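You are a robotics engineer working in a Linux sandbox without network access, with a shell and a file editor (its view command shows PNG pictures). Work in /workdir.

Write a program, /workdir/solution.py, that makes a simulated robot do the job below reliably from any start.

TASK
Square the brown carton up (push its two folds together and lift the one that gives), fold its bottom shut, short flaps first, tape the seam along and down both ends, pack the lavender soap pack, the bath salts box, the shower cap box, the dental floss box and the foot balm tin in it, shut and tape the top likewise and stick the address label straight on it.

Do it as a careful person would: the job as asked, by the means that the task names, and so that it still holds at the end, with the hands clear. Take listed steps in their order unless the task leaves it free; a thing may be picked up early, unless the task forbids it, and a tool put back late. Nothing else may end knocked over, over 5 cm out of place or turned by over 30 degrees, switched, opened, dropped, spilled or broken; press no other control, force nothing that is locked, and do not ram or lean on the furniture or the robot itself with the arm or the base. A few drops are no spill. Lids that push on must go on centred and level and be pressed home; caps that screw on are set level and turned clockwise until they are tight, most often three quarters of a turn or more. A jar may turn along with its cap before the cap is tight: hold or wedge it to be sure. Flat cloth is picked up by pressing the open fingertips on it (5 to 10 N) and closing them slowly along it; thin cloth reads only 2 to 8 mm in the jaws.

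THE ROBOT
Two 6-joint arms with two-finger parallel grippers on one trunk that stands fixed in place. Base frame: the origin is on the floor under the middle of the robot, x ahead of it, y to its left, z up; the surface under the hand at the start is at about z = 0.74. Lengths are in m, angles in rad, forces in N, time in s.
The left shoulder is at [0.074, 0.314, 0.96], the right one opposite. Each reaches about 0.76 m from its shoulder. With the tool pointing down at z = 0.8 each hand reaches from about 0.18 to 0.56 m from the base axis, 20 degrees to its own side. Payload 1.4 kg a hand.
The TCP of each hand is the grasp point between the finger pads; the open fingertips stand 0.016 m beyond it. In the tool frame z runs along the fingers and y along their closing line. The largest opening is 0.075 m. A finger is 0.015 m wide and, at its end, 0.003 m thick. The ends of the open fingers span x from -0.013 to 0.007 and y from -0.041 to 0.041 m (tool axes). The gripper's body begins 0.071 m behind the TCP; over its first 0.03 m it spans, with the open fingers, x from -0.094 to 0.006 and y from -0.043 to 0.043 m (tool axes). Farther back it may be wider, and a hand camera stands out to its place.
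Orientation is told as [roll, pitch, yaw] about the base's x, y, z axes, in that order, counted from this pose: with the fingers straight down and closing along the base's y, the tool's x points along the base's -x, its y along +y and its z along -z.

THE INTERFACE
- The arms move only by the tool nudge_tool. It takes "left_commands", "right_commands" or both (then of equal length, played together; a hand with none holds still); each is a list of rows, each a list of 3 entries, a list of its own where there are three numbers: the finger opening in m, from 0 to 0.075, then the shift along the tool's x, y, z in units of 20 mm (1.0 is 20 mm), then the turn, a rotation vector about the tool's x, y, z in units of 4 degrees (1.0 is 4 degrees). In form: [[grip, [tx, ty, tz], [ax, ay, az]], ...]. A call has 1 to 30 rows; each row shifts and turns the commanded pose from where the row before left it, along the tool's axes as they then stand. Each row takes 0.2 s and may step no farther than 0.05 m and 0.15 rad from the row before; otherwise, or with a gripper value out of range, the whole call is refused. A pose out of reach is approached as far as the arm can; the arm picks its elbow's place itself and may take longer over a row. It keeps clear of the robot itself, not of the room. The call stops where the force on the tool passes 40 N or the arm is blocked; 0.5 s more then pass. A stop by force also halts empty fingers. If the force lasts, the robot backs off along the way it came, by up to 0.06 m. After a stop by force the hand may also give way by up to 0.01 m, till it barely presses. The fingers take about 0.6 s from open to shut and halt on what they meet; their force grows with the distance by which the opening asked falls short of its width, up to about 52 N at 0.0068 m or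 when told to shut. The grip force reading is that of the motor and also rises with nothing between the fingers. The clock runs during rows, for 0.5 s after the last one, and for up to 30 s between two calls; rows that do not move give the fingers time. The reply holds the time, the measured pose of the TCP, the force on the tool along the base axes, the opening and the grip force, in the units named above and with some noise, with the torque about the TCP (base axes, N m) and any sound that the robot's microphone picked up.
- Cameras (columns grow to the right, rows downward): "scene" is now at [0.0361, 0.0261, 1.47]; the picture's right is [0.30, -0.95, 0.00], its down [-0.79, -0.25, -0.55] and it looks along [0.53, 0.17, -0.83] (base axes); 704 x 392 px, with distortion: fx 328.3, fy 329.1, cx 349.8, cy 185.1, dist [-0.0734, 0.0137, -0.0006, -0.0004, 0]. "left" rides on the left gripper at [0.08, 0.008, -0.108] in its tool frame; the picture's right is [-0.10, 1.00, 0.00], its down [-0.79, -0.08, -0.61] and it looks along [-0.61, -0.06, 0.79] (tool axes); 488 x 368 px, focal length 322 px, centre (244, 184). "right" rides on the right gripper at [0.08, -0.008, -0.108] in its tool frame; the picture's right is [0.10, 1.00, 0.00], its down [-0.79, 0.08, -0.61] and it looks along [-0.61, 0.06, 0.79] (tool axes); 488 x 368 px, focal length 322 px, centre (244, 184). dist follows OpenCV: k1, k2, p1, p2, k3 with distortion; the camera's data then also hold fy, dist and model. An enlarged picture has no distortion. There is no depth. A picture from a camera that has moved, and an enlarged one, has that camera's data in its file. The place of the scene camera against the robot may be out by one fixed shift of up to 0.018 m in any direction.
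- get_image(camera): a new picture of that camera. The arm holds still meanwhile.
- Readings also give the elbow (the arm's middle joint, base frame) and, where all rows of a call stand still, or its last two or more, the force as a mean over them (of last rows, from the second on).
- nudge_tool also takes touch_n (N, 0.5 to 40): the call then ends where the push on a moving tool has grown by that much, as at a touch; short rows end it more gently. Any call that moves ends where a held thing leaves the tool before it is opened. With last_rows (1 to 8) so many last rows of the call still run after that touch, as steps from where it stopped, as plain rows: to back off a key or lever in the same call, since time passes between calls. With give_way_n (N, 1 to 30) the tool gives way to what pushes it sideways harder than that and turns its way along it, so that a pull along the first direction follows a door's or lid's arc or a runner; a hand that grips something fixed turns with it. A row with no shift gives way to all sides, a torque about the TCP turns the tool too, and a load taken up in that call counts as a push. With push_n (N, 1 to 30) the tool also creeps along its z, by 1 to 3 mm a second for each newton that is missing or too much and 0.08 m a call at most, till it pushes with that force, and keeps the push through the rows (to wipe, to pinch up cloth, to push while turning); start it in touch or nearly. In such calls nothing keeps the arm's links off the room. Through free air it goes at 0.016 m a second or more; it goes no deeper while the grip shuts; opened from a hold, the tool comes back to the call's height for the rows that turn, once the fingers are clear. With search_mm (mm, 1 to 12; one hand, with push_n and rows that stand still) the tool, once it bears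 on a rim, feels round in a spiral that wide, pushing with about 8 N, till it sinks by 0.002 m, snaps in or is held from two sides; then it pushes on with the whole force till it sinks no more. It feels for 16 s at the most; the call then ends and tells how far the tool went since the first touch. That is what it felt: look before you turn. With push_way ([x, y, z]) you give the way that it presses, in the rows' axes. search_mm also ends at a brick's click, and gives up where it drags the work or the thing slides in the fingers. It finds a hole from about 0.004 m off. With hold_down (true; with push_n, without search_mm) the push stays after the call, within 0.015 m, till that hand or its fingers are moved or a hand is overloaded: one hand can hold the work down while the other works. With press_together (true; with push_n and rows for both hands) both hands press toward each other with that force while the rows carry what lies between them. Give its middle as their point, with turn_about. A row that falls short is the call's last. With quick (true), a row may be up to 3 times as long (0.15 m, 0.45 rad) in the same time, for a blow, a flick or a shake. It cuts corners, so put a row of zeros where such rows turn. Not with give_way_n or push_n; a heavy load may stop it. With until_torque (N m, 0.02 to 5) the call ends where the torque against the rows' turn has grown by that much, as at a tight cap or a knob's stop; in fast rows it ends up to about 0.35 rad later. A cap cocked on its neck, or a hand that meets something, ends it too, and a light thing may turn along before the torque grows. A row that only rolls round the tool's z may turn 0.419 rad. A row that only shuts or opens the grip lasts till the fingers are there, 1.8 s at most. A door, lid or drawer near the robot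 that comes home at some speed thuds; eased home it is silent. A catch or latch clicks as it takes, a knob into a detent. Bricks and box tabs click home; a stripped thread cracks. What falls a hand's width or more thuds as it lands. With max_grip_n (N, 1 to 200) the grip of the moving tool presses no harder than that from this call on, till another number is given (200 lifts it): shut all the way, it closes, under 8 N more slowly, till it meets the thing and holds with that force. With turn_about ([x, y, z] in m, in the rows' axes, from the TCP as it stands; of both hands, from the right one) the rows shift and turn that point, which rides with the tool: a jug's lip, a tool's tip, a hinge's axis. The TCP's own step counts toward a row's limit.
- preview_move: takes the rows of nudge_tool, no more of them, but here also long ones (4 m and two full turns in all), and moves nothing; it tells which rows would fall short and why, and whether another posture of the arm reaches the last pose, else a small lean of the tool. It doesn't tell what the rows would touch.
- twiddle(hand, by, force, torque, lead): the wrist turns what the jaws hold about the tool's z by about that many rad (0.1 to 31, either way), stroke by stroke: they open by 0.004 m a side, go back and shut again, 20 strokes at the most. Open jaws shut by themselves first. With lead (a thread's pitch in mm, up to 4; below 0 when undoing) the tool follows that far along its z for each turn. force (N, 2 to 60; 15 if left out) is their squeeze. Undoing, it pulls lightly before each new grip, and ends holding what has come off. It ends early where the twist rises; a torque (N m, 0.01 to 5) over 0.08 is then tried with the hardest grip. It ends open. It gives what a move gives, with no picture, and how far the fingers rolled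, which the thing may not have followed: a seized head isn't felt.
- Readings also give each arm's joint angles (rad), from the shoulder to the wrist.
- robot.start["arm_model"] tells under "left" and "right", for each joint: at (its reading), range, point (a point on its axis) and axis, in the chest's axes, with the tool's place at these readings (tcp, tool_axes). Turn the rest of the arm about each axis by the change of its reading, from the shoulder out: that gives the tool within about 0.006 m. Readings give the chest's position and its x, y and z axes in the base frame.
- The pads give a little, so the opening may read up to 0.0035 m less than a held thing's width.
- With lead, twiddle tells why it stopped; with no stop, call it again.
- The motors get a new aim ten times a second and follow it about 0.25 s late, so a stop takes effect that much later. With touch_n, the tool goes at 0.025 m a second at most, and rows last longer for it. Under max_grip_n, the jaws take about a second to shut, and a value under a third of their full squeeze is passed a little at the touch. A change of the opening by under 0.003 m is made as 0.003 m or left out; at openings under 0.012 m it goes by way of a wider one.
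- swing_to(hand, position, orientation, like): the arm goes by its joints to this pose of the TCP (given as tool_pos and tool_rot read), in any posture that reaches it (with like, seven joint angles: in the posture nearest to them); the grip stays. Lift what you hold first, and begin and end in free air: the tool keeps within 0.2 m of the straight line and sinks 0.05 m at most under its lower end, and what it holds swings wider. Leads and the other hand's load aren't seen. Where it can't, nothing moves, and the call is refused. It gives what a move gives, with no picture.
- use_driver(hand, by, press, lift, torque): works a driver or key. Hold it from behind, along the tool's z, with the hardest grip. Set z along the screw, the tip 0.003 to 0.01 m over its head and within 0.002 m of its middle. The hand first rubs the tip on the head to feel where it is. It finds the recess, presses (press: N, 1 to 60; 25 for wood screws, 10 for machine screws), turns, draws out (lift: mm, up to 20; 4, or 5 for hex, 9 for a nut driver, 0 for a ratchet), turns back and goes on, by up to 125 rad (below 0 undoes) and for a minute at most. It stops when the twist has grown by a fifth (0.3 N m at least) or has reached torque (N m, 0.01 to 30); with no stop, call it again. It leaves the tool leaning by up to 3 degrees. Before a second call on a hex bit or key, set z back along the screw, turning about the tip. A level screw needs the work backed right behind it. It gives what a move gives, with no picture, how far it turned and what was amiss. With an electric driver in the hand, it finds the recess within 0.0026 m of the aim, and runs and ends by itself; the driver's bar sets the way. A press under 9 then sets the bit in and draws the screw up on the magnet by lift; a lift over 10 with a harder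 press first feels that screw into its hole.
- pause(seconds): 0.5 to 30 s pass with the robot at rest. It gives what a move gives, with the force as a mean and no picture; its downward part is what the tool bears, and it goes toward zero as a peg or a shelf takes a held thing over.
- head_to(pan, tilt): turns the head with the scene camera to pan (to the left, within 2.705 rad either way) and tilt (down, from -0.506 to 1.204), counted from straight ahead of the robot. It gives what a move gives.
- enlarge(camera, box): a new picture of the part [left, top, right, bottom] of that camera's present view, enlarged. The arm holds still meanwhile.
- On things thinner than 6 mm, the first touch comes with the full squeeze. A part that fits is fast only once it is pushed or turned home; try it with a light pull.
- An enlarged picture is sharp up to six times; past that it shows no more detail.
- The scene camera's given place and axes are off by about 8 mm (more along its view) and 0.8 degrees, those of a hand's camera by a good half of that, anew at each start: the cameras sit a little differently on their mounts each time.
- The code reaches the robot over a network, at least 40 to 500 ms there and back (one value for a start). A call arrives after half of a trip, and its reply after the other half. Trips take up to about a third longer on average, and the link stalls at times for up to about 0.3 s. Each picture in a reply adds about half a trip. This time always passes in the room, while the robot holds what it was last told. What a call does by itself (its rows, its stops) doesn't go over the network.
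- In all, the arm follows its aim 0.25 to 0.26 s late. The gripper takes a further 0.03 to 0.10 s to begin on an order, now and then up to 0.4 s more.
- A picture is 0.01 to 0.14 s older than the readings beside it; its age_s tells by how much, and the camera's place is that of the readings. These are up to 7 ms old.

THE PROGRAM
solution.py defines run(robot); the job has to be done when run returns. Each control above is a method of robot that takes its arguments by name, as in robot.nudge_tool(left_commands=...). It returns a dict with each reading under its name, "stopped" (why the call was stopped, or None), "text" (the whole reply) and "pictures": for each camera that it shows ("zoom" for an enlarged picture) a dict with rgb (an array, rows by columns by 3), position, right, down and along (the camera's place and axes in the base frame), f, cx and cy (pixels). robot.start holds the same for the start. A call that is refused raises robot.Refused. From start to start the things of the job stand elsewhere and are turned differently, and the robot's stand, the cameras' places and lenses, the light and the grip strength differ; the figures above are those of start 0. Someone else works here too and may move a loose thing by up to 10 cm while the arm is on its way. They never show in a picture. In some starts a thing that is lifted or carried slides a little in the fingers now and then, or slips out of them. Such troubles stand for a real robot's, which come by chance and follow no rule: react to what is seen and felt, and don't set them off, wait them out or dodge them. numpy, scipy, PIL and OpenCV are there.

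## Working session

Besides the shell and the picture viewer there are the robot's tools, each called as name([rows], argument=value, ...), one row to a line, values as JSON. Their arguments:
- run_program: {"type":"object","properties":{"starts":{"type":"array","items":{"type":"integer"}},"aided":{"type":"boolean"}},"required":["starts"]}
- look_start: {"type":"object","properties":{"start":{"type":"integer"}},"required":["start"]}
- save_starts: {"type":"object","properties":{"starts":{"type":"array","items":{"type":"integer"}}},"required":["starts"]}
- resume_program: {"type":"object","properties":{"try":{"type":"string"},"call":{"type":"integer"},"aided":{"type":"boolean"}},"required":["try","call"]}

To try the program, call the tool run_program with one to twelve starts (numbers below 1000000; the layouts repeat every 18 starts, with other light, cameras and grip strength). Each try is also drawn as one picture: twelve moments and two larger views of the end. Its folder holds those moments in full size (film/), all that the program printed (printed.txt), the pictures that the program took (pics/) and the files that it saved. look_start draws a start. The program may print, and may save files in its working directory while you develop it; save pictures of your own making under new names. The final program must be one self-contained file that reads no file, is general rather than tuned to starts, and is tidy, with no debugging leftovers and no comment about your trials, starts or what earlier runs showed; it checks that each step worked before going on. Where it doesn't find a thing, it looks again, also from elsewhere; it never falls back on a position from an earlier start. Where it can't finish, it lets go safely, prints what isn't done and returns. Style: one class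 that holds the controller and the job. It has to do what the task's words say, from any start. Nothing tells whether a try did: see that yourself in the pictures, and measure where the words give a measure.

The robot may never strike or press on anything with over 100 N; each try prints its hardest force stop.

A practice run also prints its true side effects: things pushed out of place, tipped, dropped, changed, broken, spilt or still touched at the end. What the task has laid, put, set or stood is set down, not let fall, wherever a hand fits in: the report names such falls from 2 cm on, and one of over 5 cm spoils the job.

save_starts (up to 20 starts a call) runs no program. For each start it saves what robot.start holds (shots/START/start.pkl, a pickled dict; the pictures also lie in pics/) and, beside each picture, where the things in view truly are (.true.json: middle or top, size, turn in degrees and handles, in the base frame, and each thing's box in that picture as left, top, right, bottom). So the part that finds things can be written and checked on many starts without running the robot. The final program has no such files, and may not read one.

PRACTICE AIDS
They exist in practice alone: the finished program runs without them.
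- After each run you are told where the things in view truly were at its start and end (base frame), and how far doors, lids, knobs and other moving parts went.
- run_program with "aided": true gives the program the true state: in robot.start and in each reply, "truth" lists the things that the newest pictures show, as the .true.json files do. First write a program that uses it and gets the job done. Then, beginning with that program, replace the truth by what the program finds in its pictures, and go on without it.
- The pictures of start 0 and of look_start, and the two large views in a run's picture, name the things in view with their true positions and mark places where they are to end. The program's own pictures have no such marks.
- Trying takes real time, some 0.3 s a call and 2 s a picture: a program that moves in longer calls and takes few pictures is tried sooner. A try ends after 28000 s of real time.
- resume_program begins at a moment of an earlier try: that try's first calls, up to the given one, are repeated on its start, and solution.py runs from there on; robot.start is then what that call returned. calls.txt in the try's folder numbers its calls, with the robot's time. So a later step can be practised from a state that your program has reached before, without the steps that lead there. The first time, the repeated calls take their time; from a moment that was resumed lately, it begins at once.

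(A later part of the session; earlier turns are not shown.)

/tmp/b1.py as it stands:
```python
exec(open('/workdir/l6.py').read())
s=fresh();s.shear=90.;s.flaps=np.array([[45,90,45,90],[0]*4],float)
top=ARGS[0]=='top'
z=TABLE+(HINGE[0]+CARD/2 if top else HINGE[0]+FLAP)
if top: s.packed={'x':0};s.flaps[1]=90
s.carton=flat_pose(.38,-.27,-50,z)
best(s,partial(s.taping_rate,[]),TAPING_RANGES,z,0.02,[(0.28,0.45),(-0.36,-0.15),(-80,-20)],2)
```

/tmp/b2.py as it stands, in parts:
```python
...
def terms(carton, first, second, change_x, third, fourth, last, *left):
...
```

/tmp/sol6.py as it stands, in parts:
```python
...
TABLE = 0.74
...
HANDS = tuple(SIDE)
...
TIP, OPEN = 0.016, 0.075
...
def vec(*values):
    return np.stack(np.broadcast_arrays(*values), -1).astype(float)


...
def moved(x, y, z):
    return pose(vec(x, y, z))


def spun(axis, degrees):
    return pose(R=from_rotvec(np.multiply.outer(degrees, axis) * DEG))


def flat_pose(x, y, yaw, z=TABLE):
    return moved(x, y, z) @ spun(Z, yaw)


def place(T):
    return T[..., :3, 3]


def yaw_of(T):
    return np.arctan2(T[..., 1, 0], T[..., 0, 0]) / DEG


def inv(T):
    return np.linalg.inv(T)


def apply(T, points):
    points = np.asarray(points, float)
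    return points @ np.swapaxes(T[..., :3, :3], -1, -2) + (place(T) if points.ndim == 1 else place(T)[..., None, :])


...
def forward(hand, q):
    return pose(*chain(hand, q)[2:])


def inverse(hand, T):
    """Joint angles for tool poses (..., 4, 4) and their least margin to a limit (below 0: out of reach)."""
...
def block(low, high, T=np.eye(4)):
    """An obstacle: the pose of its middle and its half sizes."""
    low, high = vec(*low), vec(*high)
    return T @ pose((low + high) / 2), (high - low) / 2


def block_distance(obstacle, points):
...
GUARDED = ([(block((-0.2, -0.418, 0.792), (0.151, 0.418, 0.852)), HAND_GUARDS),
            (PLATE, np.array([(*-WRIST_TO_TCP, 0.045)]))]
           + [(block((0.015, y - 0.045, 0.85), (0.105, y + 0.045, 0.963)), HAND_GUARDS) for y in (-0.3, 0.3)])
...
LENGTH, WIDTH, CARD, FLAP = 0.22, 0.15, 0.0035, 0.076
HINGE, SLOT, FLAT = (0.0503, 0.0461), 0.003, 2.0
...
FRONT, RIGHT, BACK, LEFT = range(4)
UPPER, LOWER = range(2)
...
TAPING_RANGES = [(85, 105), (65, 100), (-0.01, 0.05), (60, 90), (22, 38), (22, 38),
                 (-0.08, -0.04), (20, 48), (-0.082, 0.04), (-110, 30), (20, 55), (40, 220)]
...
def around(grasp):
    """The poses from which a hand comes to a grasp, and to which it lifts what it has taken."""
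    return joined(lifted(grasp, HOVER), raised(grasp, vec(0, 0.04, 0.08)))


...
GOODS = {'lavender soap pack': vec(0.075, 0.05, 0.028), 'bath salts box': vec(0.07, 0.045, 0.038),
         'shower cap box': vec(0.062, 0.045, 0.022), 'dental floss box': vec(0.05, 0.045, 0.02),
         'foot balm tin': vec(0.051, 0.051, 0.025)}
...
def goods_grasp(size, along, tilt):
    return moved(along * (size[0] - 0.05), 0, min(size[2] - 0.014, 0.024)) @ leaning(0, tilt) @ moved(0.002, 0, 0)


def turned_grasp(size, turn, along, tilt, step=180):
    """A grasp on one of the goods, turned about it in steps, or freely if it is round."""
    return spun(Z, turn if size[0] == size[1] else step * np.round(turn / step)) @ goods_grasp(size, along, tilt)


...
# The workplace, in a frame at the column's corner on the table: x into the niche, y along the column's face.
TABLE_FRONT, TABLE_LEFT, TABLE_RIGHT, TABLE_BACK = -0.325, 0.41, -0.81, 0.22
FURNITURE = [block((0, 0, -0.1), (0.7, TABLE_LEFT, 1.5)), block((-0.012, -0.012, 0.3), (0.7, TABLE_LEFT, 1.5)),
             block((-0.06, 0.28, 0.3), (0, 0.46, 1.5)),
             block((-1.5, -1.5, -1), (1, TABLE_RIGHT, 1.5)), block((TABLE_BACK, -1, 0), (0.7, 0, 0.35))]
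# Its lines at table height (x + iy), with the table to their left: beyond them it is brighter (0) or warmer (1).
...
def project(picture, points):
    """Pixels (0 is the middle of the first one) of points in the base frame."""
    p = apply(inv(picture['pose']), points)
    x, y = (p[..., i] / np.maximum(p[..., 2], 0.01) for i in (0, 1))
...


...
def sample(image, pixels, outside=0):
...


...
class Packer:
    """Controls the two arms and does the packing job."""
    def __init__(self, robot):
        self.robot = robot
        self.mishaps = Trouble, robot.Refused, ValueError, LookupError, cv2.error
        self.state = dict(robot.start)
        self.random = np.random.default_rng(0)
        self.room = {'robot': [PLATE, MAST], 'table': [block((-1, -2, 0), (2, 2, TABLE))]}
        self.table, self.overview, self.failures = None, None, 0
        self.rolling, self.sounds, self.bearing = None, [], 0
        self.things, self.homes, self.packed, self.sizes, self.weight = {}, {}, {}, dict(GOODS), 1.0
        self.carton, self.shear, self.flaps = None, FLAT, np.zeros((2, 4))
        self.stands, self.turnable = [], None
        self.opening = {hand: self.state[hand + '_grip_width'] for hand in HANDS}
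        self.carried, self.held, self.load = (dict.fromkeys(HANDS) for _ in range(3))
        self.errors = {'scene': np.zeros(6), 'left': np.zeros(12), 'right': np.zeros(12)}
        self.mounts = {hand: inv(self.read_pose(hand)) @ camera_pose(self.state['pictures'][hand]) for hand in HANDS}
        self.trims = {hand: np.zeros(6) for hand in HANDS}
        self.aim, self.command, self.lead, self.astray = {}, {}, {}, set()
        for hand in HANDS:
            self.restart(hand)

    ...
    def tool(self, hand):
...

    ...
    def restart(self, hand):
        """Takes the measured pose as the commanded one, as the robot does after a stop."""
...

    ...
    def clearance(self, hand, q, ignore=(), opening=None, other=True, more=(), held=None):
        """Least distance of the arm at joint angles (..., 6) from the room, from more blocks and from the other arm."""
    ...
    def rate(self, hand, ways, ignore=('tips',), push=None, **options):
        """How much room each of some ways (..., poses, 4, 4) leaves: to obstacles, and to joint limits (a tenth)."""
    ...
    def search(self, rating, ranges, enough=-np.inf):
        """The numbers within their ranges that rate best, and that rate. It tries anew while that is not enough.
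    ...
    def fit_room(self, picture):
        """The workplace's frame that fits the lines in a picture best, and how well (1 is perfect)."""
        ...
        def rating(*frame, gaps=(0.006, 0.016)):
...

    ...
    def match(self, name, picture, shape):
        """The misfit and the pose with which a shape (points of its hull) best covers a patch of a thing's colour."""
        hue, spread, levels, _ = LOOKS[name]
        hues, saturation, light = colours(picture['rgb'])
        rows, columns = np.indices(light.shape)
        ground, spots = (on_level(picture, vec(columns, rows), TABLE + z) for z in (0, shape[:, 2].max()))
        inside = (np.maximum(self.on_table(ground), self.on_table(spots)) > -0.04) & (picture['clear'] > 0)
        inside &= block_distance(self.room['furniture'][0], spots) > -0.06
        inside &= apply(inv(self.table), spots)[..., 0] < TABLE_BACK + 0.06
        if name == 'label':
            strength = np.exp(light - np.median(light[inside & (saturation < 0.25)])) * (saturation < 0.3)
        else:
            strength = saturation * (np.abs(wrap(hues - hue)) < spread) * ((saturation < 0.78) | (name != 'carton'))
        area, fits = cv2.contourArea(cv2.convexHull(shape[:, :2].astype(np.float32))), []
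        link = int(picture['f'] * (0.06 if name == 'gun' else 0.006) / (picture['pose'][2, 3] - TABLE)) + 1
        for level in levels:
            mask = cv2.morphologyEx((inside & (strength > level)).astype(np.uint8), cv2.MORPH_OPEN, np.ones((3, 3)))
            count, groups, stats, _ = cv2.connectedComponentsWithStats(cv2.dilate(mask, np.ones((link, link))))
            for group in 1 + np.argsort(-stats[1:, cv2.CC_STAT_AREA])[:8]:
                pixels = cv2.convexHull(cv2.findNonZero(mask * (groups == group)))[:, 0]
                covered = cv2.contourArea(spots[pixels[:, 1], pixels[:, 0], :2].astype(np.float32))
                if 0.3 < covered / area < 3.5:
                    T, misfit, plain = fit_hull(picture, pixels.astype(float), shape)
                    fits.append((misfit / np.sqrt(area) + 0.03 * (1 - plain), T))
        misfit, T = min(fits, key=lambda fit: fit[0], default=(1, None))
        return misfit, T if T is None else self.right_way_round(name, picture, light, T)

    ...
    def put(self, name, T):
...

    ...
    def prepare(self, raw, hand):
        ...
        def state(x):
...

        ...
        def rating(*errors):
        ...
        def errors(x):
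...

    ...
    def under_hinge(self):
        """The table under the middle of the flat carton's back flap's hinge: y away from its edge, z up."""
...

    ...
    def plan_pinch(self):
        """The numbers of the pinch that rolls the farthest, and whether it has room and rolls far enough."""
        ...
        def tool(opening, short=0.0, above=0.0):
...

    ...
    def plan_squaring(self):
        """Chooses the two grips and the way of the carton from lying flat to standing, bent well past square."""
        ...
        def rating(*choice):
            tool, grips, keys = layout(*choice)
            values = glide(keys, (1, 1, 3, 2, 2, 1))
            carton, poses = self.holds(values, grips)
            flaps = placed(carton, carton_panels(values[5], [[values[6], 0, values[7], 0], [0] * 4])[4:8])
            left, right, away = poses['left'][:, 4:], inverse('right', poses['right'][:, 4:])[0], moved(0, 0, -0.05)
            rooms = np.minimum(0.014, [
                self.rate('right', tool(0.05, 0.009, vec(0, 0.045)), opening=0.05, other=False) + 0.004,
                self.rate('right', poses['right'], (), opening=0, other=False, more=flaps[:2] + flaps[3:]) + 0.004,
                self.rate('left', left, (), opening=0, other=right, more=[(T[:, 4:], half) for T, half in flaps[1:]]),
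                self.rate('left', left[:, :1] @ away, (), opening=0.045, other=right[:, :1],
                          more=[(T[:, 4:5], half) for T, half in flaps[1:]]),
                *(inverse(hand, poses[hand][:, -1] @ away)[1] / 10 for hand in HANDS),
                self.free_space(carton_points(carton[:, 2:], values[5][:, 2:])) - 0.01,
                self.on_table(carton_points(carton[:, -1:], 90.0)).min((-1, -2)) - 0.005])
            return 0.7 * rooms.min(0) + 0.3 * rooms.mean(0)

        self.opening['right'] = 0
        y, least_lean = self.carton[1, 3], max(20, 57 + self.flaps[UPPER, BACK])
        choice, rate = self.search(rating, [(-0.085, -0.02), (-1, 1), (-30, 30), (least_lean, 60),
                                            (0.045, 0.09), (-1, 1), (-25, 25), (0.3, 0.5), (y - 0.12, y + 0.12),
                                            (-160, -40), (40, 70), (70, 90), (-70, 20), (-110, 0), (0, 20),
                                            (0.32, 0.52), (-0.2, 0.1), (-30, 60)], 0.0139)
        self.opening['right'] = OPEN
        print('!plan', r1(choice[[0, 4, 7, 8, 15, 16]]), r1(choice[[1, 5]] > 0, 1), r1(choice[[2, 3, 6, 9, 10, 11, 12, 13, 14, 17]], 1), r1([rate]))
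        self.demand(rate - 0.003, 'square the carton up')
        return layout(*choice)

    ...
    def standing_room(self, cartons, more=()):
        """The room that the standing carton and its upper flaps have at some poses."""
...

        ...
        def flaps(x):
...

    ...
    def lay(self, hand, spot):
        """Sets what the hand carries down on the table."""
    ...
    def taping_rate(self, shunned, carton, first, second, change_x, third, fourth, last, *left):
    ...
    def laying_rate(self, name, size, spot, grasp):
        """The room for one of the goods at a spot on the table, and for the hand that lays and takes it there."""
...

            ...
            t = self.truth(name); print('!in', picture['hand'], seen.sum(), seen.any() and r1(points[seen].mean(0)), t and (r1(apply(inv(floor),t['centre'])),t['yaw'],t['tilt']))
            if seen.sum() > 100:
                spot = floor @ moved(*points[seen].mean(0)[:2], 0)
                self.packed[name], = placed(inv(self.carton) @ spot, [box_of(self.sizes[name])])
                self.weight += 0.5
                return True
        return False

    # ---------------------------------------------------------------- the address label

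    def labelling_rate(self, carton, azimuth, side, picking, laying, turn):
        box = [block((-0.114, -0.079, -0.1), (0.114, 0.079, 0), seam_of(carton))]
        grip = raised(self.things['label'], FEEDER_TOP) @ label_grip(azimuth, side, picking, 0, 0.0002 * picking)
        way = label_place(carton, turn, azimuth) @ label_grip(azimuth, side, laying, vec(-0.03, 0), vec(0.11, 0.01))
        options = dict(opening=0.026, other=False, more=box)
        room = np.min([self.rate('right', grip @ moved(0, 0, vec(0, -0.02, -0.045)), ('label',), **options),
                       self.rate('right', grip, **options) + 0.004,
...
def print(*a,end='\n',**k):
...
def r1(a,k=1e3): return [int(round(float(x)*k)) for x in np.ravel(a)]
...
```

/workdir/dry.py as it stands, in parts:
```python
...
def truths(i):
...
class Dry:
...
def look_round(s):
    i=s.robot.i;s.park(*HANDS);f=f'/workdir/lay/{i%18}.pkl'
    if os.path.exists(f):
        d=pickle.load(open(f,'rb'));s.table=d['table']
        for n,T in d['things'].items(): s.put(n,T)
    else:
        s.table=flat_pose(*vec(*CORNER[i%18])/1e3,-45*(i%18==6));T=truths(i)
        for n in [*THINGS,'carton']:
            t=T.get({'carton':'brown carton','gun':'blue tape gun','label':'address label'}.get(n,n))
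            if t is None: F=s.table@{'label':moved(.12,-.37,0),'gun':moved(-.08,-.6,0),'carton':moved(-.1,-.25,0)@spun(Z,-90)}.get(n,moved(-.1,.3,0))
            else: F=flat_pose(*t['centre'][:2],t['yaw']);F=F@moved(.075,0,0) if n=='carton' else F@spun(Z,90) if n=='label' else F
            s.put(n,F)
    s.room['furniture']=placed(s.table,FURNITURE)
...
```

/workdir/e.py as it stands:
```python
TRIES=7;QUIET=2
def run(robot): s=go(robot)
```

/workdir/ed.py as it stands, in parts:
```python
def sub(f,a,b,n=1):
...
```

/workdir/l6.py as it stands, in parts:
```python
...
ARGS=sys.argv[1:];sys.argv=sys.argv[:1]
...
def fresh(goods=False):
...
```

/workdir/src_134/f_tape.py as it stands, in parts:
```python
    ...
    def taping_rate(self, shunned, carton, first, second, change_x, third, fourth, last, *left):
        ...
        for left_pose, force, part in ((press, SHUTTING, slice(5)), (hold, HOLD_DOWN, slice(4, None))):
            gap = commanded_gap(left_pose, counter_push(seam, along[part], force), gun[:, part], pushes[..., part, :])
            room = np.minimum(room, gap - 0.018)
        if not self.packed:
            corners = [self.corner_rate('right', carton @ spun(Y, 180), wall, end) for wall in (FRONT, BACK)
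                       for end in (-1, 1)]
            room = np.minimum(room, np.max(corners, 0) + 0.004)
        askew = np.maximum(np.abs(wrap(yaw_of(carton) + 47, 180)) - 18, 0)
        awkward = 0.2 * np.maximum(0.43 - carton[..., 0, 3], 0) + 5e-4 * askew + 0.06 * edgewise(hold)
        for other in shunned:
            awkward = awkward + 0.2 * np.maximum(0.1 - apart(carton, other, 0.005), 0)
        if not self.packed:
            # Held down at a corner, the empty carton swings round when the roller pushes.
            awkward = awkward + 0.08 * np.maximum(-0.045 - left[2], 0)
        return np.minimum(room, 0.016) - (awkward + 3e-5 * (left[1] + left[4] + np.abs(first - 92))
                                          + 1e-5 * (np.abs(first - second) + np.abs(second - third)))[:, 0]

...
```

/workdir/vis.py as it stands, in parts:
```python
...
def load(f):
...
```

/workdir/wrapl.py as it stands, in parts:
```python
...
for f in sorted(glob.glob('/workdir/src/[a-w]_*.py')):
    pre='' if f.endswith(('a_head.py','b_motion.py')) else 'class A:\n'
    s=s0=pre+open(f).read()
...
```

View /workdir/v/ov.png

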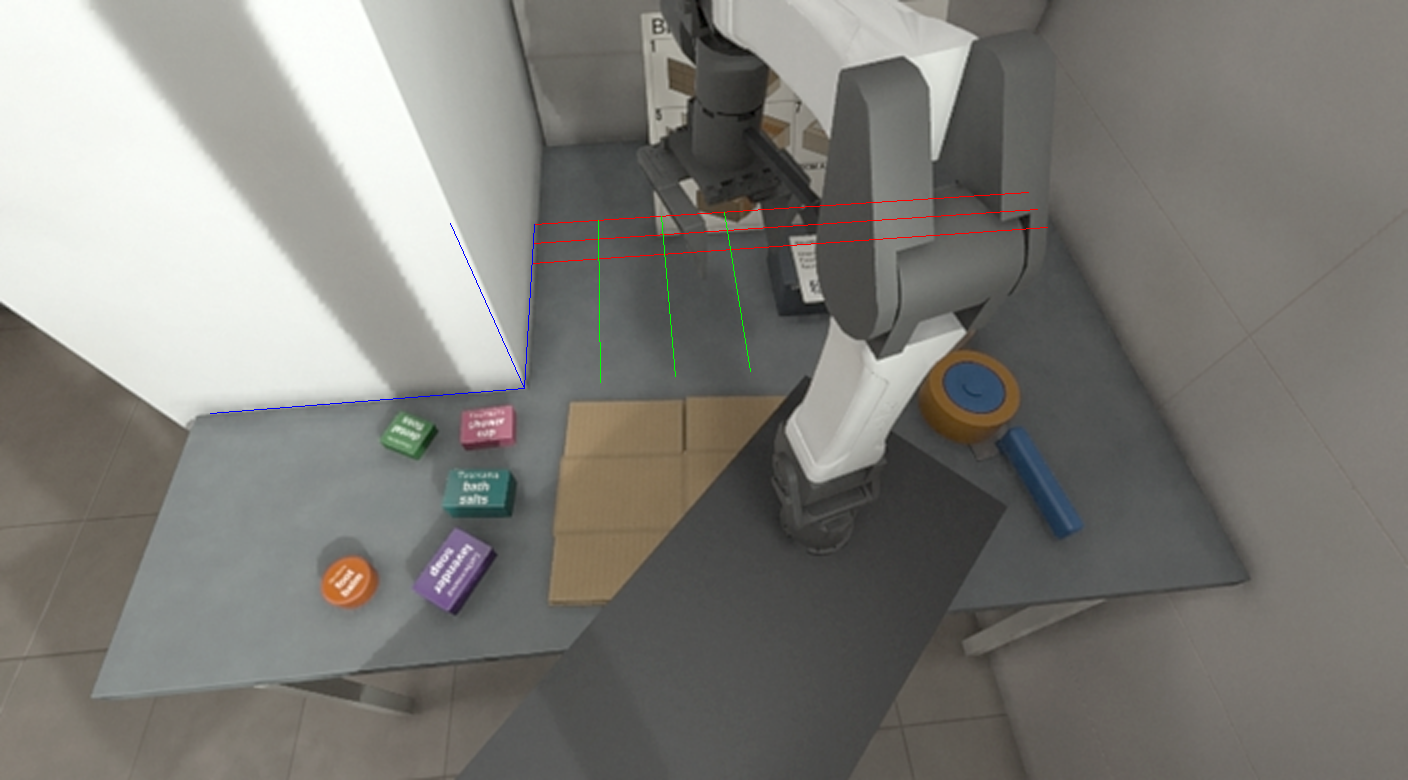

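```bash
cd /workdir && cat > /tmp/ov2.py <<'E'
exec(open('/workdir/l6.py').read())
from PIL import Image
tiles=[]
for i in range(18):
    s=Packer(Dry(i));raw=dict(s.state['pictures']['scene'])
    K=np.array([[raw['f'],0,raw['cx']-.5],[0,raw.get('fy',raw['f']),raw['cy']-.5],[0,0,1]]);K2=K.copy();K2[1,1]=raw['f']
    raw['rgb']=cv2.undistort(np.asarray(raw['rgb']),K,np.array(raw['dist']),None,K2)
    p=s.prepare(raw,None);table,r=s.fit_room(p);lab=truths(i).get('address label')
    xs=np.arange(.42,.0,-.0025);ys=np.arange(.05,-.6,-.0025)
    t=(255*(sample(raw['rgb'],project(p,apply(table,vec(xs[:,None],ys,0))))/255.)**.7).astype(np.uint8)
    for x in(.22,.26): t[np.abs(xs-x).argmin(),::2]=(255,0,0)
    for y in(0,-.1,-.2): t[::3,np.abs(ys-y).argmin()]=(0,255,0)
    cv2.putText(t,f"{i} {r:.2f} {lab and r1(apply(inv(table),lab['centre'])[:2])} {r1(table[:2,3])}",(3,163),0,.42,(255,255,0));tiles.append(t)
tiles+=[0*t]*2
Image.fromarray(np.vstack([np.hstack(tiles[i:i+5]) for i in(0,5,10,15)])).save('/workdir/v/ov2.png')
E
python3 /tmp/ov2.py
```

```text
(no output)
```

View /workdir/v/ov2.png

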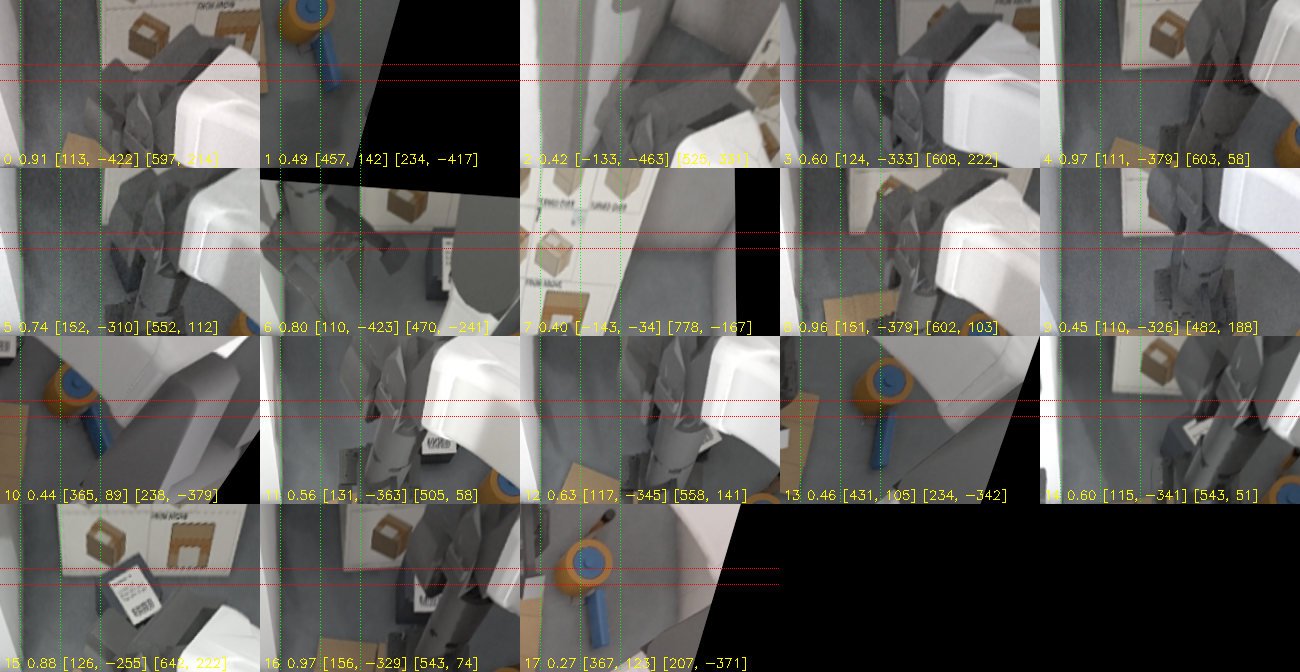

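```bash
cd /workdir && cat > /tmp/p.py <<'E'
from ed import *
sub('a_head.py','-0.325, 0.41, -0.81, 0.22','-0.325, 0.41, -0.81, 0.245')
sub('a_head.py','block((TABLE_BACK, -1, 0), (0.7, 0, 0.35))','block((TABLE_BACK, -1, 0), (0.7, -0.1, 0.35))')
sub('c_finding.py','TABLE_BACK + 0.06','TABLE_BACK + 0.035')
E
PYTHONPATH=. python3 /tmp/p.py; cat src/[a-w]_*.py src/x_dev.py e.py | sed 's/0.2 \* np.maximum(0.43 - carton\[..., 0, 3\], 0)/0 * carton[..., 0, 3]/' > /tmp/sol6.py; python3 /tmp/b1.py top > /tmp/o1 & python3 /tmp/b1.py bot > /tmp/o2; wait; cat /tmp/o1 /tmp/o2
```

```text
[  0.386  -0.301 -63.423  85.649  86.88    0.032  73.932  38.     37.651  -0.047  44.243  -0.081 -45.372  54.746 142.638] [0] [2] 9
[  0.381  -0.269 -63.95   92.227  81.123   0.014  88.28   22.     38.     -0.075  47.448  -0.082 -47.275  54.053 140.881] [-1] [1] 8
[  0.374  -0.289 -54.221  88.98   78.253   0.039  90.     35.079  38.     -0.067  46.018  -0.058 -53.864  52.609 142.046] [6] [7] 11
[  0.376  -0.29  -54.04   85.973  71.788   0.016  76.08   34.629  38.     -0.062  46.956  -0.051 -53.463  52.602 140.054] [6] [7] 10
```

```bash
cd /workdir && sed -i '/^terms(/d' /tmp/b2.py && cat >> /tmp/b2.py <<'E'
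z=TABLE+HINGE[0]+CARD/2
s.packed={'x':0}
for xyy in eval(ARGS[0]):
    C=flat_pose(*xyy,z);s.carton=C
    c,r=s.search(lambda *c:s.taping_rate([],C,*c),TAPING_RANGES,0.004);print(xyy,np.round(c,2),r1([r,s.standing_room(C[None])]))
    if len(ARGS)>1: terms(C,*c)
E
python3 /tmp/b2.py "[(.386,-.301,-63)]" t > /tmp/o1 & python3 /tmp/b2.py "[(.39,-.29,-58),(.40,-.31,-58),(.40,-.33,-62),(.42,-.34,-58),(.38,-.29,-68),(.41,-.32,-52)]" > /tmp/o2; wait; cat /tmp/o1 /tmp/o2
```

```text
(0.386, -0.301, -63) [ 85.    84.49   0.03  83.    36.58  38.    -0.08  37.11  -0.08 -48.98  55.   143.  ] [1, 2]
left margin [52, 19, 16, 16] which [2 2 5 2]
   furniture 0 [56, 56, 19, 25] [33 33 12 12]
right margin [50, 53, 56, 64, 63, 34, 24, 32, 22, 18, 17] which [4 4 4 4 2 2 2 2 2 2 2]
   robot 0 [209, 213, 196, 173, 156, 115, 64, 56, 11, 25, 39] [11 19 19 19 19 19 19 19 19 19 19]
   furniture 4 [8, 31, 52, 90, 129, 227, 319, 352, 364, 348, 325] [64 64 64 64 64 64 80 80 80 62 64]
   guard [187, 203, 185, 166, 151, 117, 72, 67, 4, 23, 37]
press [164, 158, 135, 95, 58]
hold [65, 27, 9, 6, 14, 13, 12]
cmd [71]
cmd [26]
handle [114, 24, 5, 10, 27, 54]
(0.39, -0.29, -58) [ 90.1   88.87  -0.01  87.87  34.77  38.    -0.08  35.06  -0.08 -54.73  46.18 156.22] [-2, -11]
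(0.4, -0.31, -58) [ 85.    84.07   0.05  84.33  23.94  31.5   -0.08  38.23  -0.08 -45.96  32.59 169.07] [-14, -4]
(0.4, -0.33, -62) [ 85.    85.93   0.03  86.93  28.34  31.1   -0.07  42.45  -0.08 -28.93  30.77 165.19] [-26, 4]
(0.42, -0.34, -58) [ 85.    85.78  -0.01  85.5   23.5   30.71  -0.08  39.27  -0.08   5.54  20.   133.62] [-48, -9]
(0.38, -0.29, -68) [ 92.08  90.02   0.05  90.    22.    33.79  -0.07  40.75  -0.08 -35.06  55.   152.84] [-9, 1]
(0.41, -0.32, -52) [ 85.    82.99   0.04  85.67  22.96  29.9   -0.08  42.49  -0.08 -19.64  21.7  140.17] [-27, -5]
```

```bash
cd /workdir && cat > /tmp/b3.py <<'E'
exec(open('/workdir/l6.py').read())
s=fresh(True)
for n,(x,y) in zip(GOODS,[(-.28,.29),(-.26,.37),(-.2,.29),(-.17,.37),(-.12,.29)]): s.put(n,s.table@moved(x,y,0))
for xt,yt,yaw in eval(ARGS[0]):
    x,y,_=apply(s.table,(xt,yt,0));s.flaps=np.zeros((2,4));s.put('carton',flat_pose(x,y,yaw));print('--',xt,yt,yaw,r1([x,y]),'hinge',r1(place(s.under_hinge())))
    s.plan_pinch();s.flaps[UPPER,BACK]=-19
    try: s.plan_squaring()
    except Trouble: pass
E
python3 /tmp/b3.py "[(-.15,0,-135),(-.15,.03,-135),(-.15,.06,-135),(-.18,.06,-135)]" > /tmp/o1 & python3 /tmp/b3.py "[(-.14,.03,-127),(-.15,.06,-127),(-.16,.06,-120),(-.15,.09,-127)]" > /tmp/o2; wait; cat /tmp/o1 /tmp/o2
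```

```text
-- -0.15 0 -135 [353, -141] hinge [264, -159, 740]
!pinch [-10] [1, 0, 60, -307]
!plan [-20, 67, 361, -102, 361, -97] [1, 1] [-30, 38, 25, -159, 63, 88, -51, -38, 16, 12] [-16]
-- -0.15 0.03 -135 [374, -120] hinge [286, -137, 740]
!pinch [-10] [1, 0, 60, -109]
!plan [-20, 73, 337, -109, 335, -113] [1, 1] [-29, 39, 24, -160, 58, 85, -59, -48, 7, 24] [-1]
-- -0.15 0.06 -135 [395, -99] hinge [307, -116, 740]
!pinch [-10] [1, 1, 60, 61]
!plan [-20, 83, 346, -87, 346, -118] [1, 1] [-24, 38, 24, -160, 59, 85, -44, -41, 15, 11] [3]
-- -0.18 0.06 -135 [374, -78] hinge [286, -95, 740]
!pinch [-10] [1, 0, 60, -108]
!plan [-20, 85, 337, -87, 372, -72] [1, 1] [-27, 38, 25, -160, 64, 84, -43, -51, 12, 21] [-2]
-- -0.14 0.03 -127 [381, -127] hinge [296, -157, 740]
!pinch [-10] [0, 0, 57, -1]
!plan [-20, 76, 337, -114, 358, -108] [1, 1] [-30, 38, 25, -160, 56, 83, -58, -34, 7, 6] [-2]
-- -0.15 0.06 -127 [395, -99] hinge [310, -129, 740]
!pinch [-10] [0, 0, 60, 60]
!plan [-21, 65, 363, -98, 332, -124] [1, 1] [-25, 38, 23, -160, 46, 90, -63, -30, 12, 15] [2]
-- -0.16 0.06 -120 [388, -92] hinge [307, -132, 740]
!pinch [-10] [1, 4, 60, 62]
!plan [-20, 83, 336, -136, 340, -112] [1, 1] [-30, 38, 23, -160, 58, 88, -47, -42, 19, 11] [-2]
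-- -0.15 0.09 -127 [417, -78] hinge [331, -107, 740]
!pinch [-10] [0, 0, 60, 61]
!plan [-20, 73, 349, -124, 344, -110] [1, 1] [-20, 38, 25, -160, 58, 88, -46, -44, 15, 18] [8]
```

```bash
cd /workdir && cat > /tmp/p.py <<'E'
from ed import *
sub('d_square.py','''        y, least_lean = self.carton[1, 3], max(20, 57 + self.flaps[UPPER, BACK])
''','''        y, least_lean = self.carton[1, 3], max(20, 57 + self.flaps[UPPER, BACK])
        yaws = yaw_of(self.table) + vec(-160, -40)
''')
sub('d_square.py','(-160, -40), (40, 70)','yaws, (40, 70)')
E
PYTHONPATH=. python3 /tmp/p.py; cat > mk6.sh <<'E'
cd /workdir; cat src/[a-w]_*.py src/x_dev.py e.py > /tmp/sol6.py
E
chmod +x mk6.sh; ./mk6.sh; sed -i 's/\[(-.28,.29),(-.26,.37),(-.2,.29),(-.17,.37),(-.12,.29)\]/[(-.28,.31),(-.26,.375),(-.2,.31),(-.17,.375),(-.12,.31)]/' /tmp/b3.py
python3 /tmp/b3.py "[(-.14,.03,-135),(-.14,.05,-135),(-.14,.07,-135),(-.16,.07,-135)]" > /tmp/o1 & python3 /tmp/b3.py "[(-.14,.05,-130),(-.14,.07,-128),(-.16,.07,-140),(-.14,.09,-133)]" > /tmp/o2; wait; cat /tmp/o1 /tmp/o2
```

```text
-- -0.14 0.03 -135 [381, -127] hinge [293, -145, 740]
!pinch [-10] [1, 0, 59, -44]
!plan [-23, 78, 342, -84, 369, -100] [1, 1] [-28, 38, 25, -165, 61, 90, -45, -49, 9, 16] [1]
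-- -0.14 0.05 -135 [395, -113] hinge [307, -131, 740]
!pinch [-10] [0, 1, 56, 57]
!plan [-20, 85, 345, -33, 327, -139] [1, 1] [-23, 38, 25, -177, 68, 89, -44, -27, 20, 9] [3]
-- -0.14 0.07 -135 [410, -99] hinge [321, -116, 740]
!pinch [-8] [0, 5, 55, 57]
!plan [-20, 80, 359, -66, 329, -127] [1, 1] [-20, 38, 25, -160, 56, 89, -47, -30, 18, 4] [6]
-- -0.16 0.07 -135 [395, -85] hinge [307, -102, 740]
!pinch [-10] [1, 1, 60, 61]
!plan [-20, 53, 348, -109, 337, -115] [1, 1] [-25, 38, 25, -167, 61, 89, -51, -31, 17, 10] [4]
-- -0.14 0.05 -130 [395, -113] hinge [309, -138, 740]
!pinch [-10] [0, 0, 56, 56]
!plan [-21, 74, 352, -111, 349, -110] [1, 1] [-26, 38, 23, -165, 58, 90, -43, -34, 19, 13] [3]
-- -0.14 0.07 -128 [410, -99] hinge [324, -127, 740]
!pinch [-10] [1, 0, 56, 56]
!plan [-21, 86, 352, -99, 334, -124] [1, 1] [-22, 38, 22, -165, 58, 90, -48, -24, 19, 8] [7]
-- -0.16 0.07 -140 [395, -85] hinge [306, -94, 740]
!pinch [-10] [1, 1, 60, 61]
!plan [-20, 74, 357, -58, 344, -115] [1, 1] [-22, 38, 25, -169, 70, 90, -30, -65, 7, 16] [4]
-- -0.14 0.09 -133 [424, -85] hinge [336, -105, 740]
!pinch [-10] [1, 12, 53, 57]
!plan [-20, 83, 353, -81, 392, -50] [1, 1] [-17, 38, 24, -161, 65, 90, -69, -16, 17, 19] [10]
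```

```bash
cd /workdir && python3 - <<'E'
import pickle,glob,numpy as np
d=pickle.load(open(glob.glob('runs/137_start6/**/lay.pkl',recursive=True)[0],'rb'))
x=np.array([-5, -1, -4, 2, 3, -9, -3, 11, 13, 15, -14, -59, 7, 0, -6, 5, 2, 2, -16, 0, -7, 59, -12, -33, 1, -2, 1, 1, 1, 0])/1e3
d['errors']={'scene':x[:6],'left':x[6:18],'right':x[18:]}
pickle.dump(d,open('lay/6.pkl','wb'))
s=open('dry.py').read()
s=s.replace("s.table=d['table']\n","s.table=d['table'];s.errors=d.get('errors',s.errors);[s.restart(h) for h in HANDS]\n");open('dry.py','w').write(s)
E
python3 /tmp/b3.py "[(-.14,.05,-133),(-.14,.07,-133),(-.14,.09,-133),(-.15,.11,-133)]" > /tmp/o1 & sed 's/(-0.085, -0.02), (-1, 1), (-30, 30)/(-0.085, 0.0), (-1, 1), (-30, 30)/' /tmp/sol6.py > /tmp/sol6b.py; SOL=/tmp/sol6b.py python3 /tmp/b3.py "[(-.14,.05,-133),(-.14,.07,-133),(-.14,.09,-133),(-.15,.11,-133)]" > /tmp/o2; wait; cat /tmp/o1 /tmp/o2
```

```text
-- -0.14 0.05 -133 [388, -113] hinge [300, -134, 740]
!pinch [-10] [1, 0, 58, 14]
!plan [-20, 83, 337, -51, 342, -112] [1, 1] [-30, 38, 25, -191, 60, 90, -30, -20, 14, -4] [-6]
-- -0.14 0.07 -133 [403, -99] hinge [315, -120, 740]
!pinch [-10] [1, 3, 56, 57]
!plan [-21, 63, 342, -113, 361, -82] [1, 1] [-28, 38, 25, -163, 62, 90, -53, -50, 4, 19] [0]
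-- -0.14 0.09 -133 [417, -85] hinge [329, -105, 740]
!pinch [-10] [1, 2, 56, 57]
!plan [-20, 85, 356, -101, 344, -100] [1, 1] [-24, 38, 22, -157, 52, 90, -58, -43, 9, 20] [4]
-- -0.15 0.11 -133 [424, -64] hinge [336, -84, 740]
!pinch [-10] [1, 4, 60, 62]
!plan [-20, 81, 352, -86, 328, -118] [1, 1] [-21, 38, 24, -157, 53, 89, -58, -23, 17, 1] [6]
-- -0.14 0.05 -133 [388, -113] hinge [300, -134, 740]
!pinch [-10] [1, 0, 58, 14]
!plan [0, 60, 345, -114, 352, -88] [1, 1] [-27, 38, 25, -165, 57, 90, -52, -43, 6, 23] [-1]
-- -0.14 0.07 -133 [403, -99] hinge [315, -120, 740]
!pinch [-10] [1, 3, 56, 57]
!plan [0, 86, 342, -94, 344, -125] [1, 1] [-22, 38, 22, -161, 60, 89, -57, -34, 17, 18] [2]
-- -0.14 0.09 -133 [417, -85] hinge [329, -105, 740]
!pinch [-10] [1, 2, 56, 57]
!plan [0, 73, 348, -84, 346, -132] [1, 1] [-18, 38, 23, -160, 61, 90, -64, -21, 17, 17] [7]
-- -0.15 0.11 -133 [424, -64] hinge [336, -84, 740]
!pinch [-10] [1, 4, 60, 62]
!plan [0, 63, 350, -92, 341, -116] [1, 1] [-15, 38, 23, -161, 63, 88, -42, -52, 12, 19] [10]
```

```bash
cd /workdir && cat > /tmp/b4.py <<'E'
import re
t=open('/tmp/sol6.py').read()
t=t.replace("            return 0.7 * rooms.min(0) + 0.3 * rooms.mean(0)","""            if len(rooms[0])==1:
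                print('rooms',r1(rooms))
                for P in (tool(0.05, 0.009, vec(0, 0.045))[0],poses['right'][0]):
                    q,m=inverse('right',P);print(' R',r1(m/10),r1(self.clearance('right',q,('tips',),0,False)),'guard',r1(np.min([(block_distance(o, apply(forward('right',q-self.errors['right'][:6]), gd[:, :3])) - gd[:, 3]).min(-1) for o,gd in GUARDED],0)))
                q,m=inverse('left',left[0]);print(' L',r1(m/10),r1(self.clearance('left',q,(),0,False)),r1(self.clearance('left',q,set(self.room),0,right[0])))
            return 0.7 * rooms.min(0) + 0.3 * rooms.mean(0)""").replace("        self.opening['right'] = OPEN\n        print('!plan'","        rating(*choice[:,None,None]);self.opening['right'] = OPEN\n        print('!plan'")
open('/tmp/sol6b.py','w').write(t)
E
python3 /tmp/b4.py; SOL=/tmp/sol6b.py python3 /tmp/b3.py "[(-.14,.07,-133),(-.14,.09,-133),(-.14,.12,-133)]"
```

```text
-- -0.14 0.07 -133 [403, -99] hinge [315, -120, 740]
!pinch [-10] [1, 1, 56, 57]
rooms [-3, -3, 11, 10, 8, 14, -2, 14]
 R [15, 2] [-7, 13] guard [-7, 14]
 R [20, 11, 1, -6, -7, 7, 39, 37, 41, 40] [74, 19, 63, 47, 44, 24, 52, 58, 63, 64] guard [95, 19, 63, 92, 109, 127, 104, 90, 104, 83]
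 L [81, 85, 32, 27, 24, 29] [107, 108, 87, 84, 81, 85] [12, 62, 87, 84, 81, 85]
!plan [-20, 60, 341, -109, 329, -113] [1, 1] [-28, 38, 21, -162, 57, 90, -66, -19, 19, 9] [0]
-- -0.14 0.09 -133 [417, -85] hinge [329, -105, 740]
!pinch [-10] [0, 3, 56, 57]
rooms [2, 2, 14, 12, 14, 10, 3, 14]
 R [17, 4] [-2, 13] guard [-2, 13]
 R [24, 14, 5, -1, -2, 0, 25, 32, 40, 32] [79, 21, 68, 57, 50, 50, 51, 25, 7, 25] guard [106, 21, 68, 92, 110, 144, 136, 141, 155, 142]
 L [69, 93, 48, 42, 30, 47] [75, 111, 95, 91, 85, 94] [17, 39, 42, 91, 85, 94]
!plan [-20, 80, 355, -100, 364, -77] [1, 1] [-24, 38, 24, -157, 50, 89, -66, -28, 9, 18] [4]
-- -0.14 0.12 -133 [438, -64] hinge [350, -84, 740]
!pinch [-4] [1, 12, 54, 58]
rooms [9, 9, 14, 14, 14, 14, 9, 14]
 R [29, 15] [5, 13] guard [5, 13]
 R [34, 26, 24, 16, 5, 7, 27, 34, 42, 37] [86, 27, 76, 77, 48, 29, 42, 22, 9, 35] guard [123, 27, 76, 99, 115, 146, 143, 165, 199, 176]
 L [43, 88, 47, 39, 22, 36] [94, 109, 95, 90, 81, 89] [25, 51, 68, 90, 81, 89]
!plan [-20, 70, 344, -127, 407, -38] [1, 1] [-15, 38, 22, -146, 56, 90, -66, -29, 13, 15] [10]
```

```bash
cd /workdir && sed -i 's/=-19/=-25/' /tmp/b3.py; SOL=/tmp/sol6b.py python3 /tmp/b3.py "[(-.14,.06,-133),(-.14,.075,-133),(-.14,.09,-133)]" | grep -v '^ L' > /tmp/o1 &  SOL=/tmp/sol6b.py python3 /tmp/b3.py "[(-.14,.06,-128),(-.14,.075,-128),(-.15,.09,-123)]" | grep -v '^ L' > /tmp/o2; wait; cat /tmp/o1 /tmp/o2
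```

```text
-- -0.14 0.06 -133 [395, -106] hinge [308, -127, 740]
!pinch [-10] [1, 0, 56, 57]
rooms [3, 3, 14, 13, 14, 13, 5, 14]
 R [33, 20] [-1, 16] guard [-1, 16]
 R [34, 24, 9, 0, -1, 3, 16, 33, 51, 36] [74, 7, 60, 55, 51, 26, 6, 30, 71, 45] guard [86, 7, 60, 95, 114, 134, 124, 106, 99, 93]
!plan [-20, 84, 349, -89, 329, -108] [1, 1] [-24, 32, 21, -162, 60, 89, -40, -49, 20, 22] [5]
-- -0.14 0.075 -133 [406, -96] hinge [318, -116, 740]
!pinch [-10] [1, 4, 56, 57]
rooms [7, 7, 14, 14, 14, 14, 8, 10]
 R [35, 21] [3, 24] guard [3, 24]
 R [35, 26, 12, 3, 3, 16, 32, 34, 37, 39] [77, 12, 67, 59, 56, 59, 77, 47, 35, 62] guard [95, 12, 67, 99, 116, 132, 125, 117, 120, 106]
!plan [-20, 84, 350, -81, 337, -105] [1, 1] [-21, 32, 24, -161, 60, 90, -66, -26, 9, 8] [8]
-- -0.14 0.09 -133 [417, -85] hinge [329, -105, 740]
!pinch [-10] [1, 2, 56, 57]
rooms [11, 10, 14, 14, 14, 14, 10, 14]
 R [38, 24] [7, 27] guard [7, 27]
 R [38, 29, 16, 7, 6, 14, 31, 40, 51, 43] [80, 12, 71, 65, 61, 39, 37, 36, 49, 47] guard [102, 12, 71, 103, 119, 136, 127, 115, 119, 105]
!plan [-20, 80, 351, -82, 342, -101] [1, 1] [-18, 32, 23, -158, 61, 89, -49, -38, 19, 17] [11]
-- -0.14 0.06 -128 [395, -106] hinge [310, -134, 740]
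!pinch [-10] [0, 0, 56, 56]
rooms [1, 2, 14, 13, 14, 14, 5, 14]
 R [42, 28] [-3, 9] guard [-3, 9]
 R [35, 34, -2, -1, 48, 22, 5, 26, 43, 37] [73, 7, 65, 59, 91, 80, 56, 15, 45, 38] guard [85, 7, 67, 103, 106, 126, 139, 135, 117, 109]
!plan [-23, 67, 347, -16, 346, -114] [1, 1] [-25, 32, 24, -191, 67, 90, -5, -62, 10, 17] [4]
-- -0.14 0.075 -128 [406, -96] hinge [320, -124, 740]
!pinch [-10] [0, 0, 56, 57]
rooms [6, 6, 12, 11, 14, 11, 12, 13]
 R [44, 30] [2, 19] guard [2, 19]
 R [37, 35, 15, 2, 2, 3, 10, 31, 45, 33] [76, 9, 67, 58, 46, 26, 14, 31, 85, 43] guard [94, 9, 67, 104, 121, 139, 135, 111, 94, 99]
!plan [-20, 66, 355, -96, 325, -102] [1, 1] [-21, 32, 23, -162, 62, 89, -35, -62, 14, 31] [8]
-- -0.15 0.09 -123 [410, -78] hinge [327, -113, 740]
!pinch [-9] [1, 1, 60, 61]
rooms [8, 8, 11, 13, 14, 14, 11, 14]
 R [48, 34] [4, 18] guard [4, 18]
 R [36, 41, 16, 4, 5, 10, 26, 35, 47, 39] [77, 12, 67, 60, 45, 19, 17, 32, 50, 46] guard [99, 12, 67, 102, 119, 136, 119, 108, 114, 96]
!plan [-21, 60, 356, -105, 332, -106] [1, 1] [-21, 32, 22, -164, 60, 90, -44, -34, 20, 15] [9]
```

```bash
cd /workdir && cat > /tmp/b5.py <<'E'
exec(open('/workdir/l6.py').read())
s=fresh(True)
for hand in HANDS:
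  for name in GOODS:
    size,thing=s.sizes[name],s.things[name]
    def grasp(turn, askew, tilt): return spun(Z, askew) @ turned_grasp(size, turn, 0, tilt, 90 if size[0] < 0.065 else 180)
    def rating(turn,askew,tilt):
        return s.rate(hand, around(thing @ grasp(turn,askew,tilt)), ('table', name), opening=OPEN, other=False).clip(None,.015)-(3e-4 * np.abs(askew) + 2e-5 * np.abs(tilt))[:, 0]
    c,r=s.search(rating,[(-180, 180), (-15, 15), (-30, 47)],.01);print(hand,name,np.round(c),r1([r]),r1(apply(inv(s.table),place(thing))))
for yt in(.31,.38):
  for xt in(-.2,-.16,-.13,-.1,-.07):
    size=GOODS['dental floss box']
    c,r=s.search(lambda yaw,tilt:s.rate('left',around(s.table@moved(xt,yt,0)@spun(Z,yaw)@goods_grasp(size,0,tilt)),('table',),opening=OPEN,other=False).clip(None,.012)-1e-4*tilt[:,0],[(-180,180),(0,47)]);print(xt,yt,np.round(c),r1([r+1e-4*c[1]]))
E
python3 /tmp/b5.py
```

```text
left lavender soap pack [68.  0.  2.] [15] [-235, 59, 0]
left bath salts box [-50.  15.  19.] [8] [-150, 38, 0]
left shower cap box [60.  0. 34.] [14] [-60, 38, 0]
left dental floss box [108.   0.  39.] [13] [-62, 136, 0]
left foot balm tin [75.  0. -0.] [15] [-238, 172, 0]
right lavender soap pack [-150.    0.   -0.] [15] [-235, 59, 0]
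right bath salts box [-157.   15.   47.] [10] [-150, 38, 0]
right shower cap box [102.  -0.  32.] [14] [-60, 38, 0]
right dental floss box [-83.   2. -22.] [14] [-62, 136, 0]
right foot balm tin [111.  -0.  -0.] [15] [-238, 172, 0]
-0.2 0.31 [-80.   0.] [12]
-0.16 0.31 [17. 16.] [12]
-0.13 0.31 [-1. 24.] [12]
-0.1 0.31 [ 4. 33.] [12]
-0.07 0.31 [ 3. 41.] [12]
-0.2 0.38 [30. 15.] [12]
-0.16 0.38 [33. 23.] [12]
-0.13 0.38 [27. 28.] [12]
-0.1 0.38 [21. 34.] [12]
-0.07 0.38 [15. 41.] [12]
```

```bash
cd /workdir && cat > /tmp/b6.py <<'E'
exec(open('/workdir/l6.py').read())
N=dict(zip('sbcft',GOODS))
for slots in eval(ARGS[0]):
    s=fresh(True);x,y,_=apply(s.table,(-.14,.075,0));s.put('carton',flat_pose(x,y,-135));print()
    for k,xt,yt in slots:
        name=N[k];size,thing=s.sizes[name],s.things[name]
        def grasp(turn, askew, tilt): return spun(Z, askew) @ turned_grasp(size, turn, 0, tilt, 90 if size[0] < 0.065 else 180)
        def parts(turn,askew,tilt,*spot):
            here=s.rate('left', around(thing @ grasp(turn,askew,tilt)), ('table', name), opening=OPEN, other=False)
            return here,s.laying_rate(name,size,flat_pose(*spot),grasp(turn,askew,tilt))
        def rating(turn,askew,tilt,*spot):
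            here,there=parts(turn,askew,tilt,*spot)
            return np.minimum(here,there).clip(None,.015)+.2*there.clip(None,.03)-(3e-4 * np.abs(askew) + 2e-5 * np.abs(tilt))[:, 0]
        x,y,_=apply(s.table,(xt,yt,0));w=.01
        c,r=s.search(rating,[(-180, 180), (-15, 15), (-30, 47),(x-w,x+w),(y-w,y+w),(-180,180)],.015)
        T=flat_pose(*c[3:]);print(k,np.round(c[:3]),r1(apply(inv(s.table),place(T)))[:2],round(c[5]+45),r1([r]),r1(parts(*c[:,None,None])));s.put(name,T)
E
python3 /tmp/b6.py "[[('t',-.2,.375),('f',-.12,.37),('b',-.15,.31),('s',-.275,.375),('c',-.27,.305)]]" > /tmp/o1 & python3 /tmp/b6.py "[[('t',-.11,.32),('f',-.15,.375),('s',-.26,.375),('b',-.205,.31),('c',-.285,.31)]]" > /tmp/o2; wait; cat /tmp/o1 /tmp/o2
```

```text
t [40. -0. 17.] [-200, 361] 0 [16] [35, 14]
f [-98. -13. -30.] [-134, 370] 11 [-36] [-26, -26]
b [ 5.  6. 34.] [-144, 311] 12 [-2] [8, 0]
s [-71.  -1.   5.] [-275, 368] -1 [2] [50, 2]
c [92.  0. 43.] [-273, 297] 25 [3] [37, 3]

t [37. -0. 30.] [-124, 320] 6 [10] [46, 9]
f [89.  0. 41.] [-162, 377] 0 [-1] [16, 0]
s [27. -0.  4.] [-260, 361] -1 [16] [16, 14]
b [-43.   4.  27.] [-201, 309] 10 [-1] [1, 0]
c [122.   0.  30.] [-285, 296] 8 [-6] [8, -5]
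```

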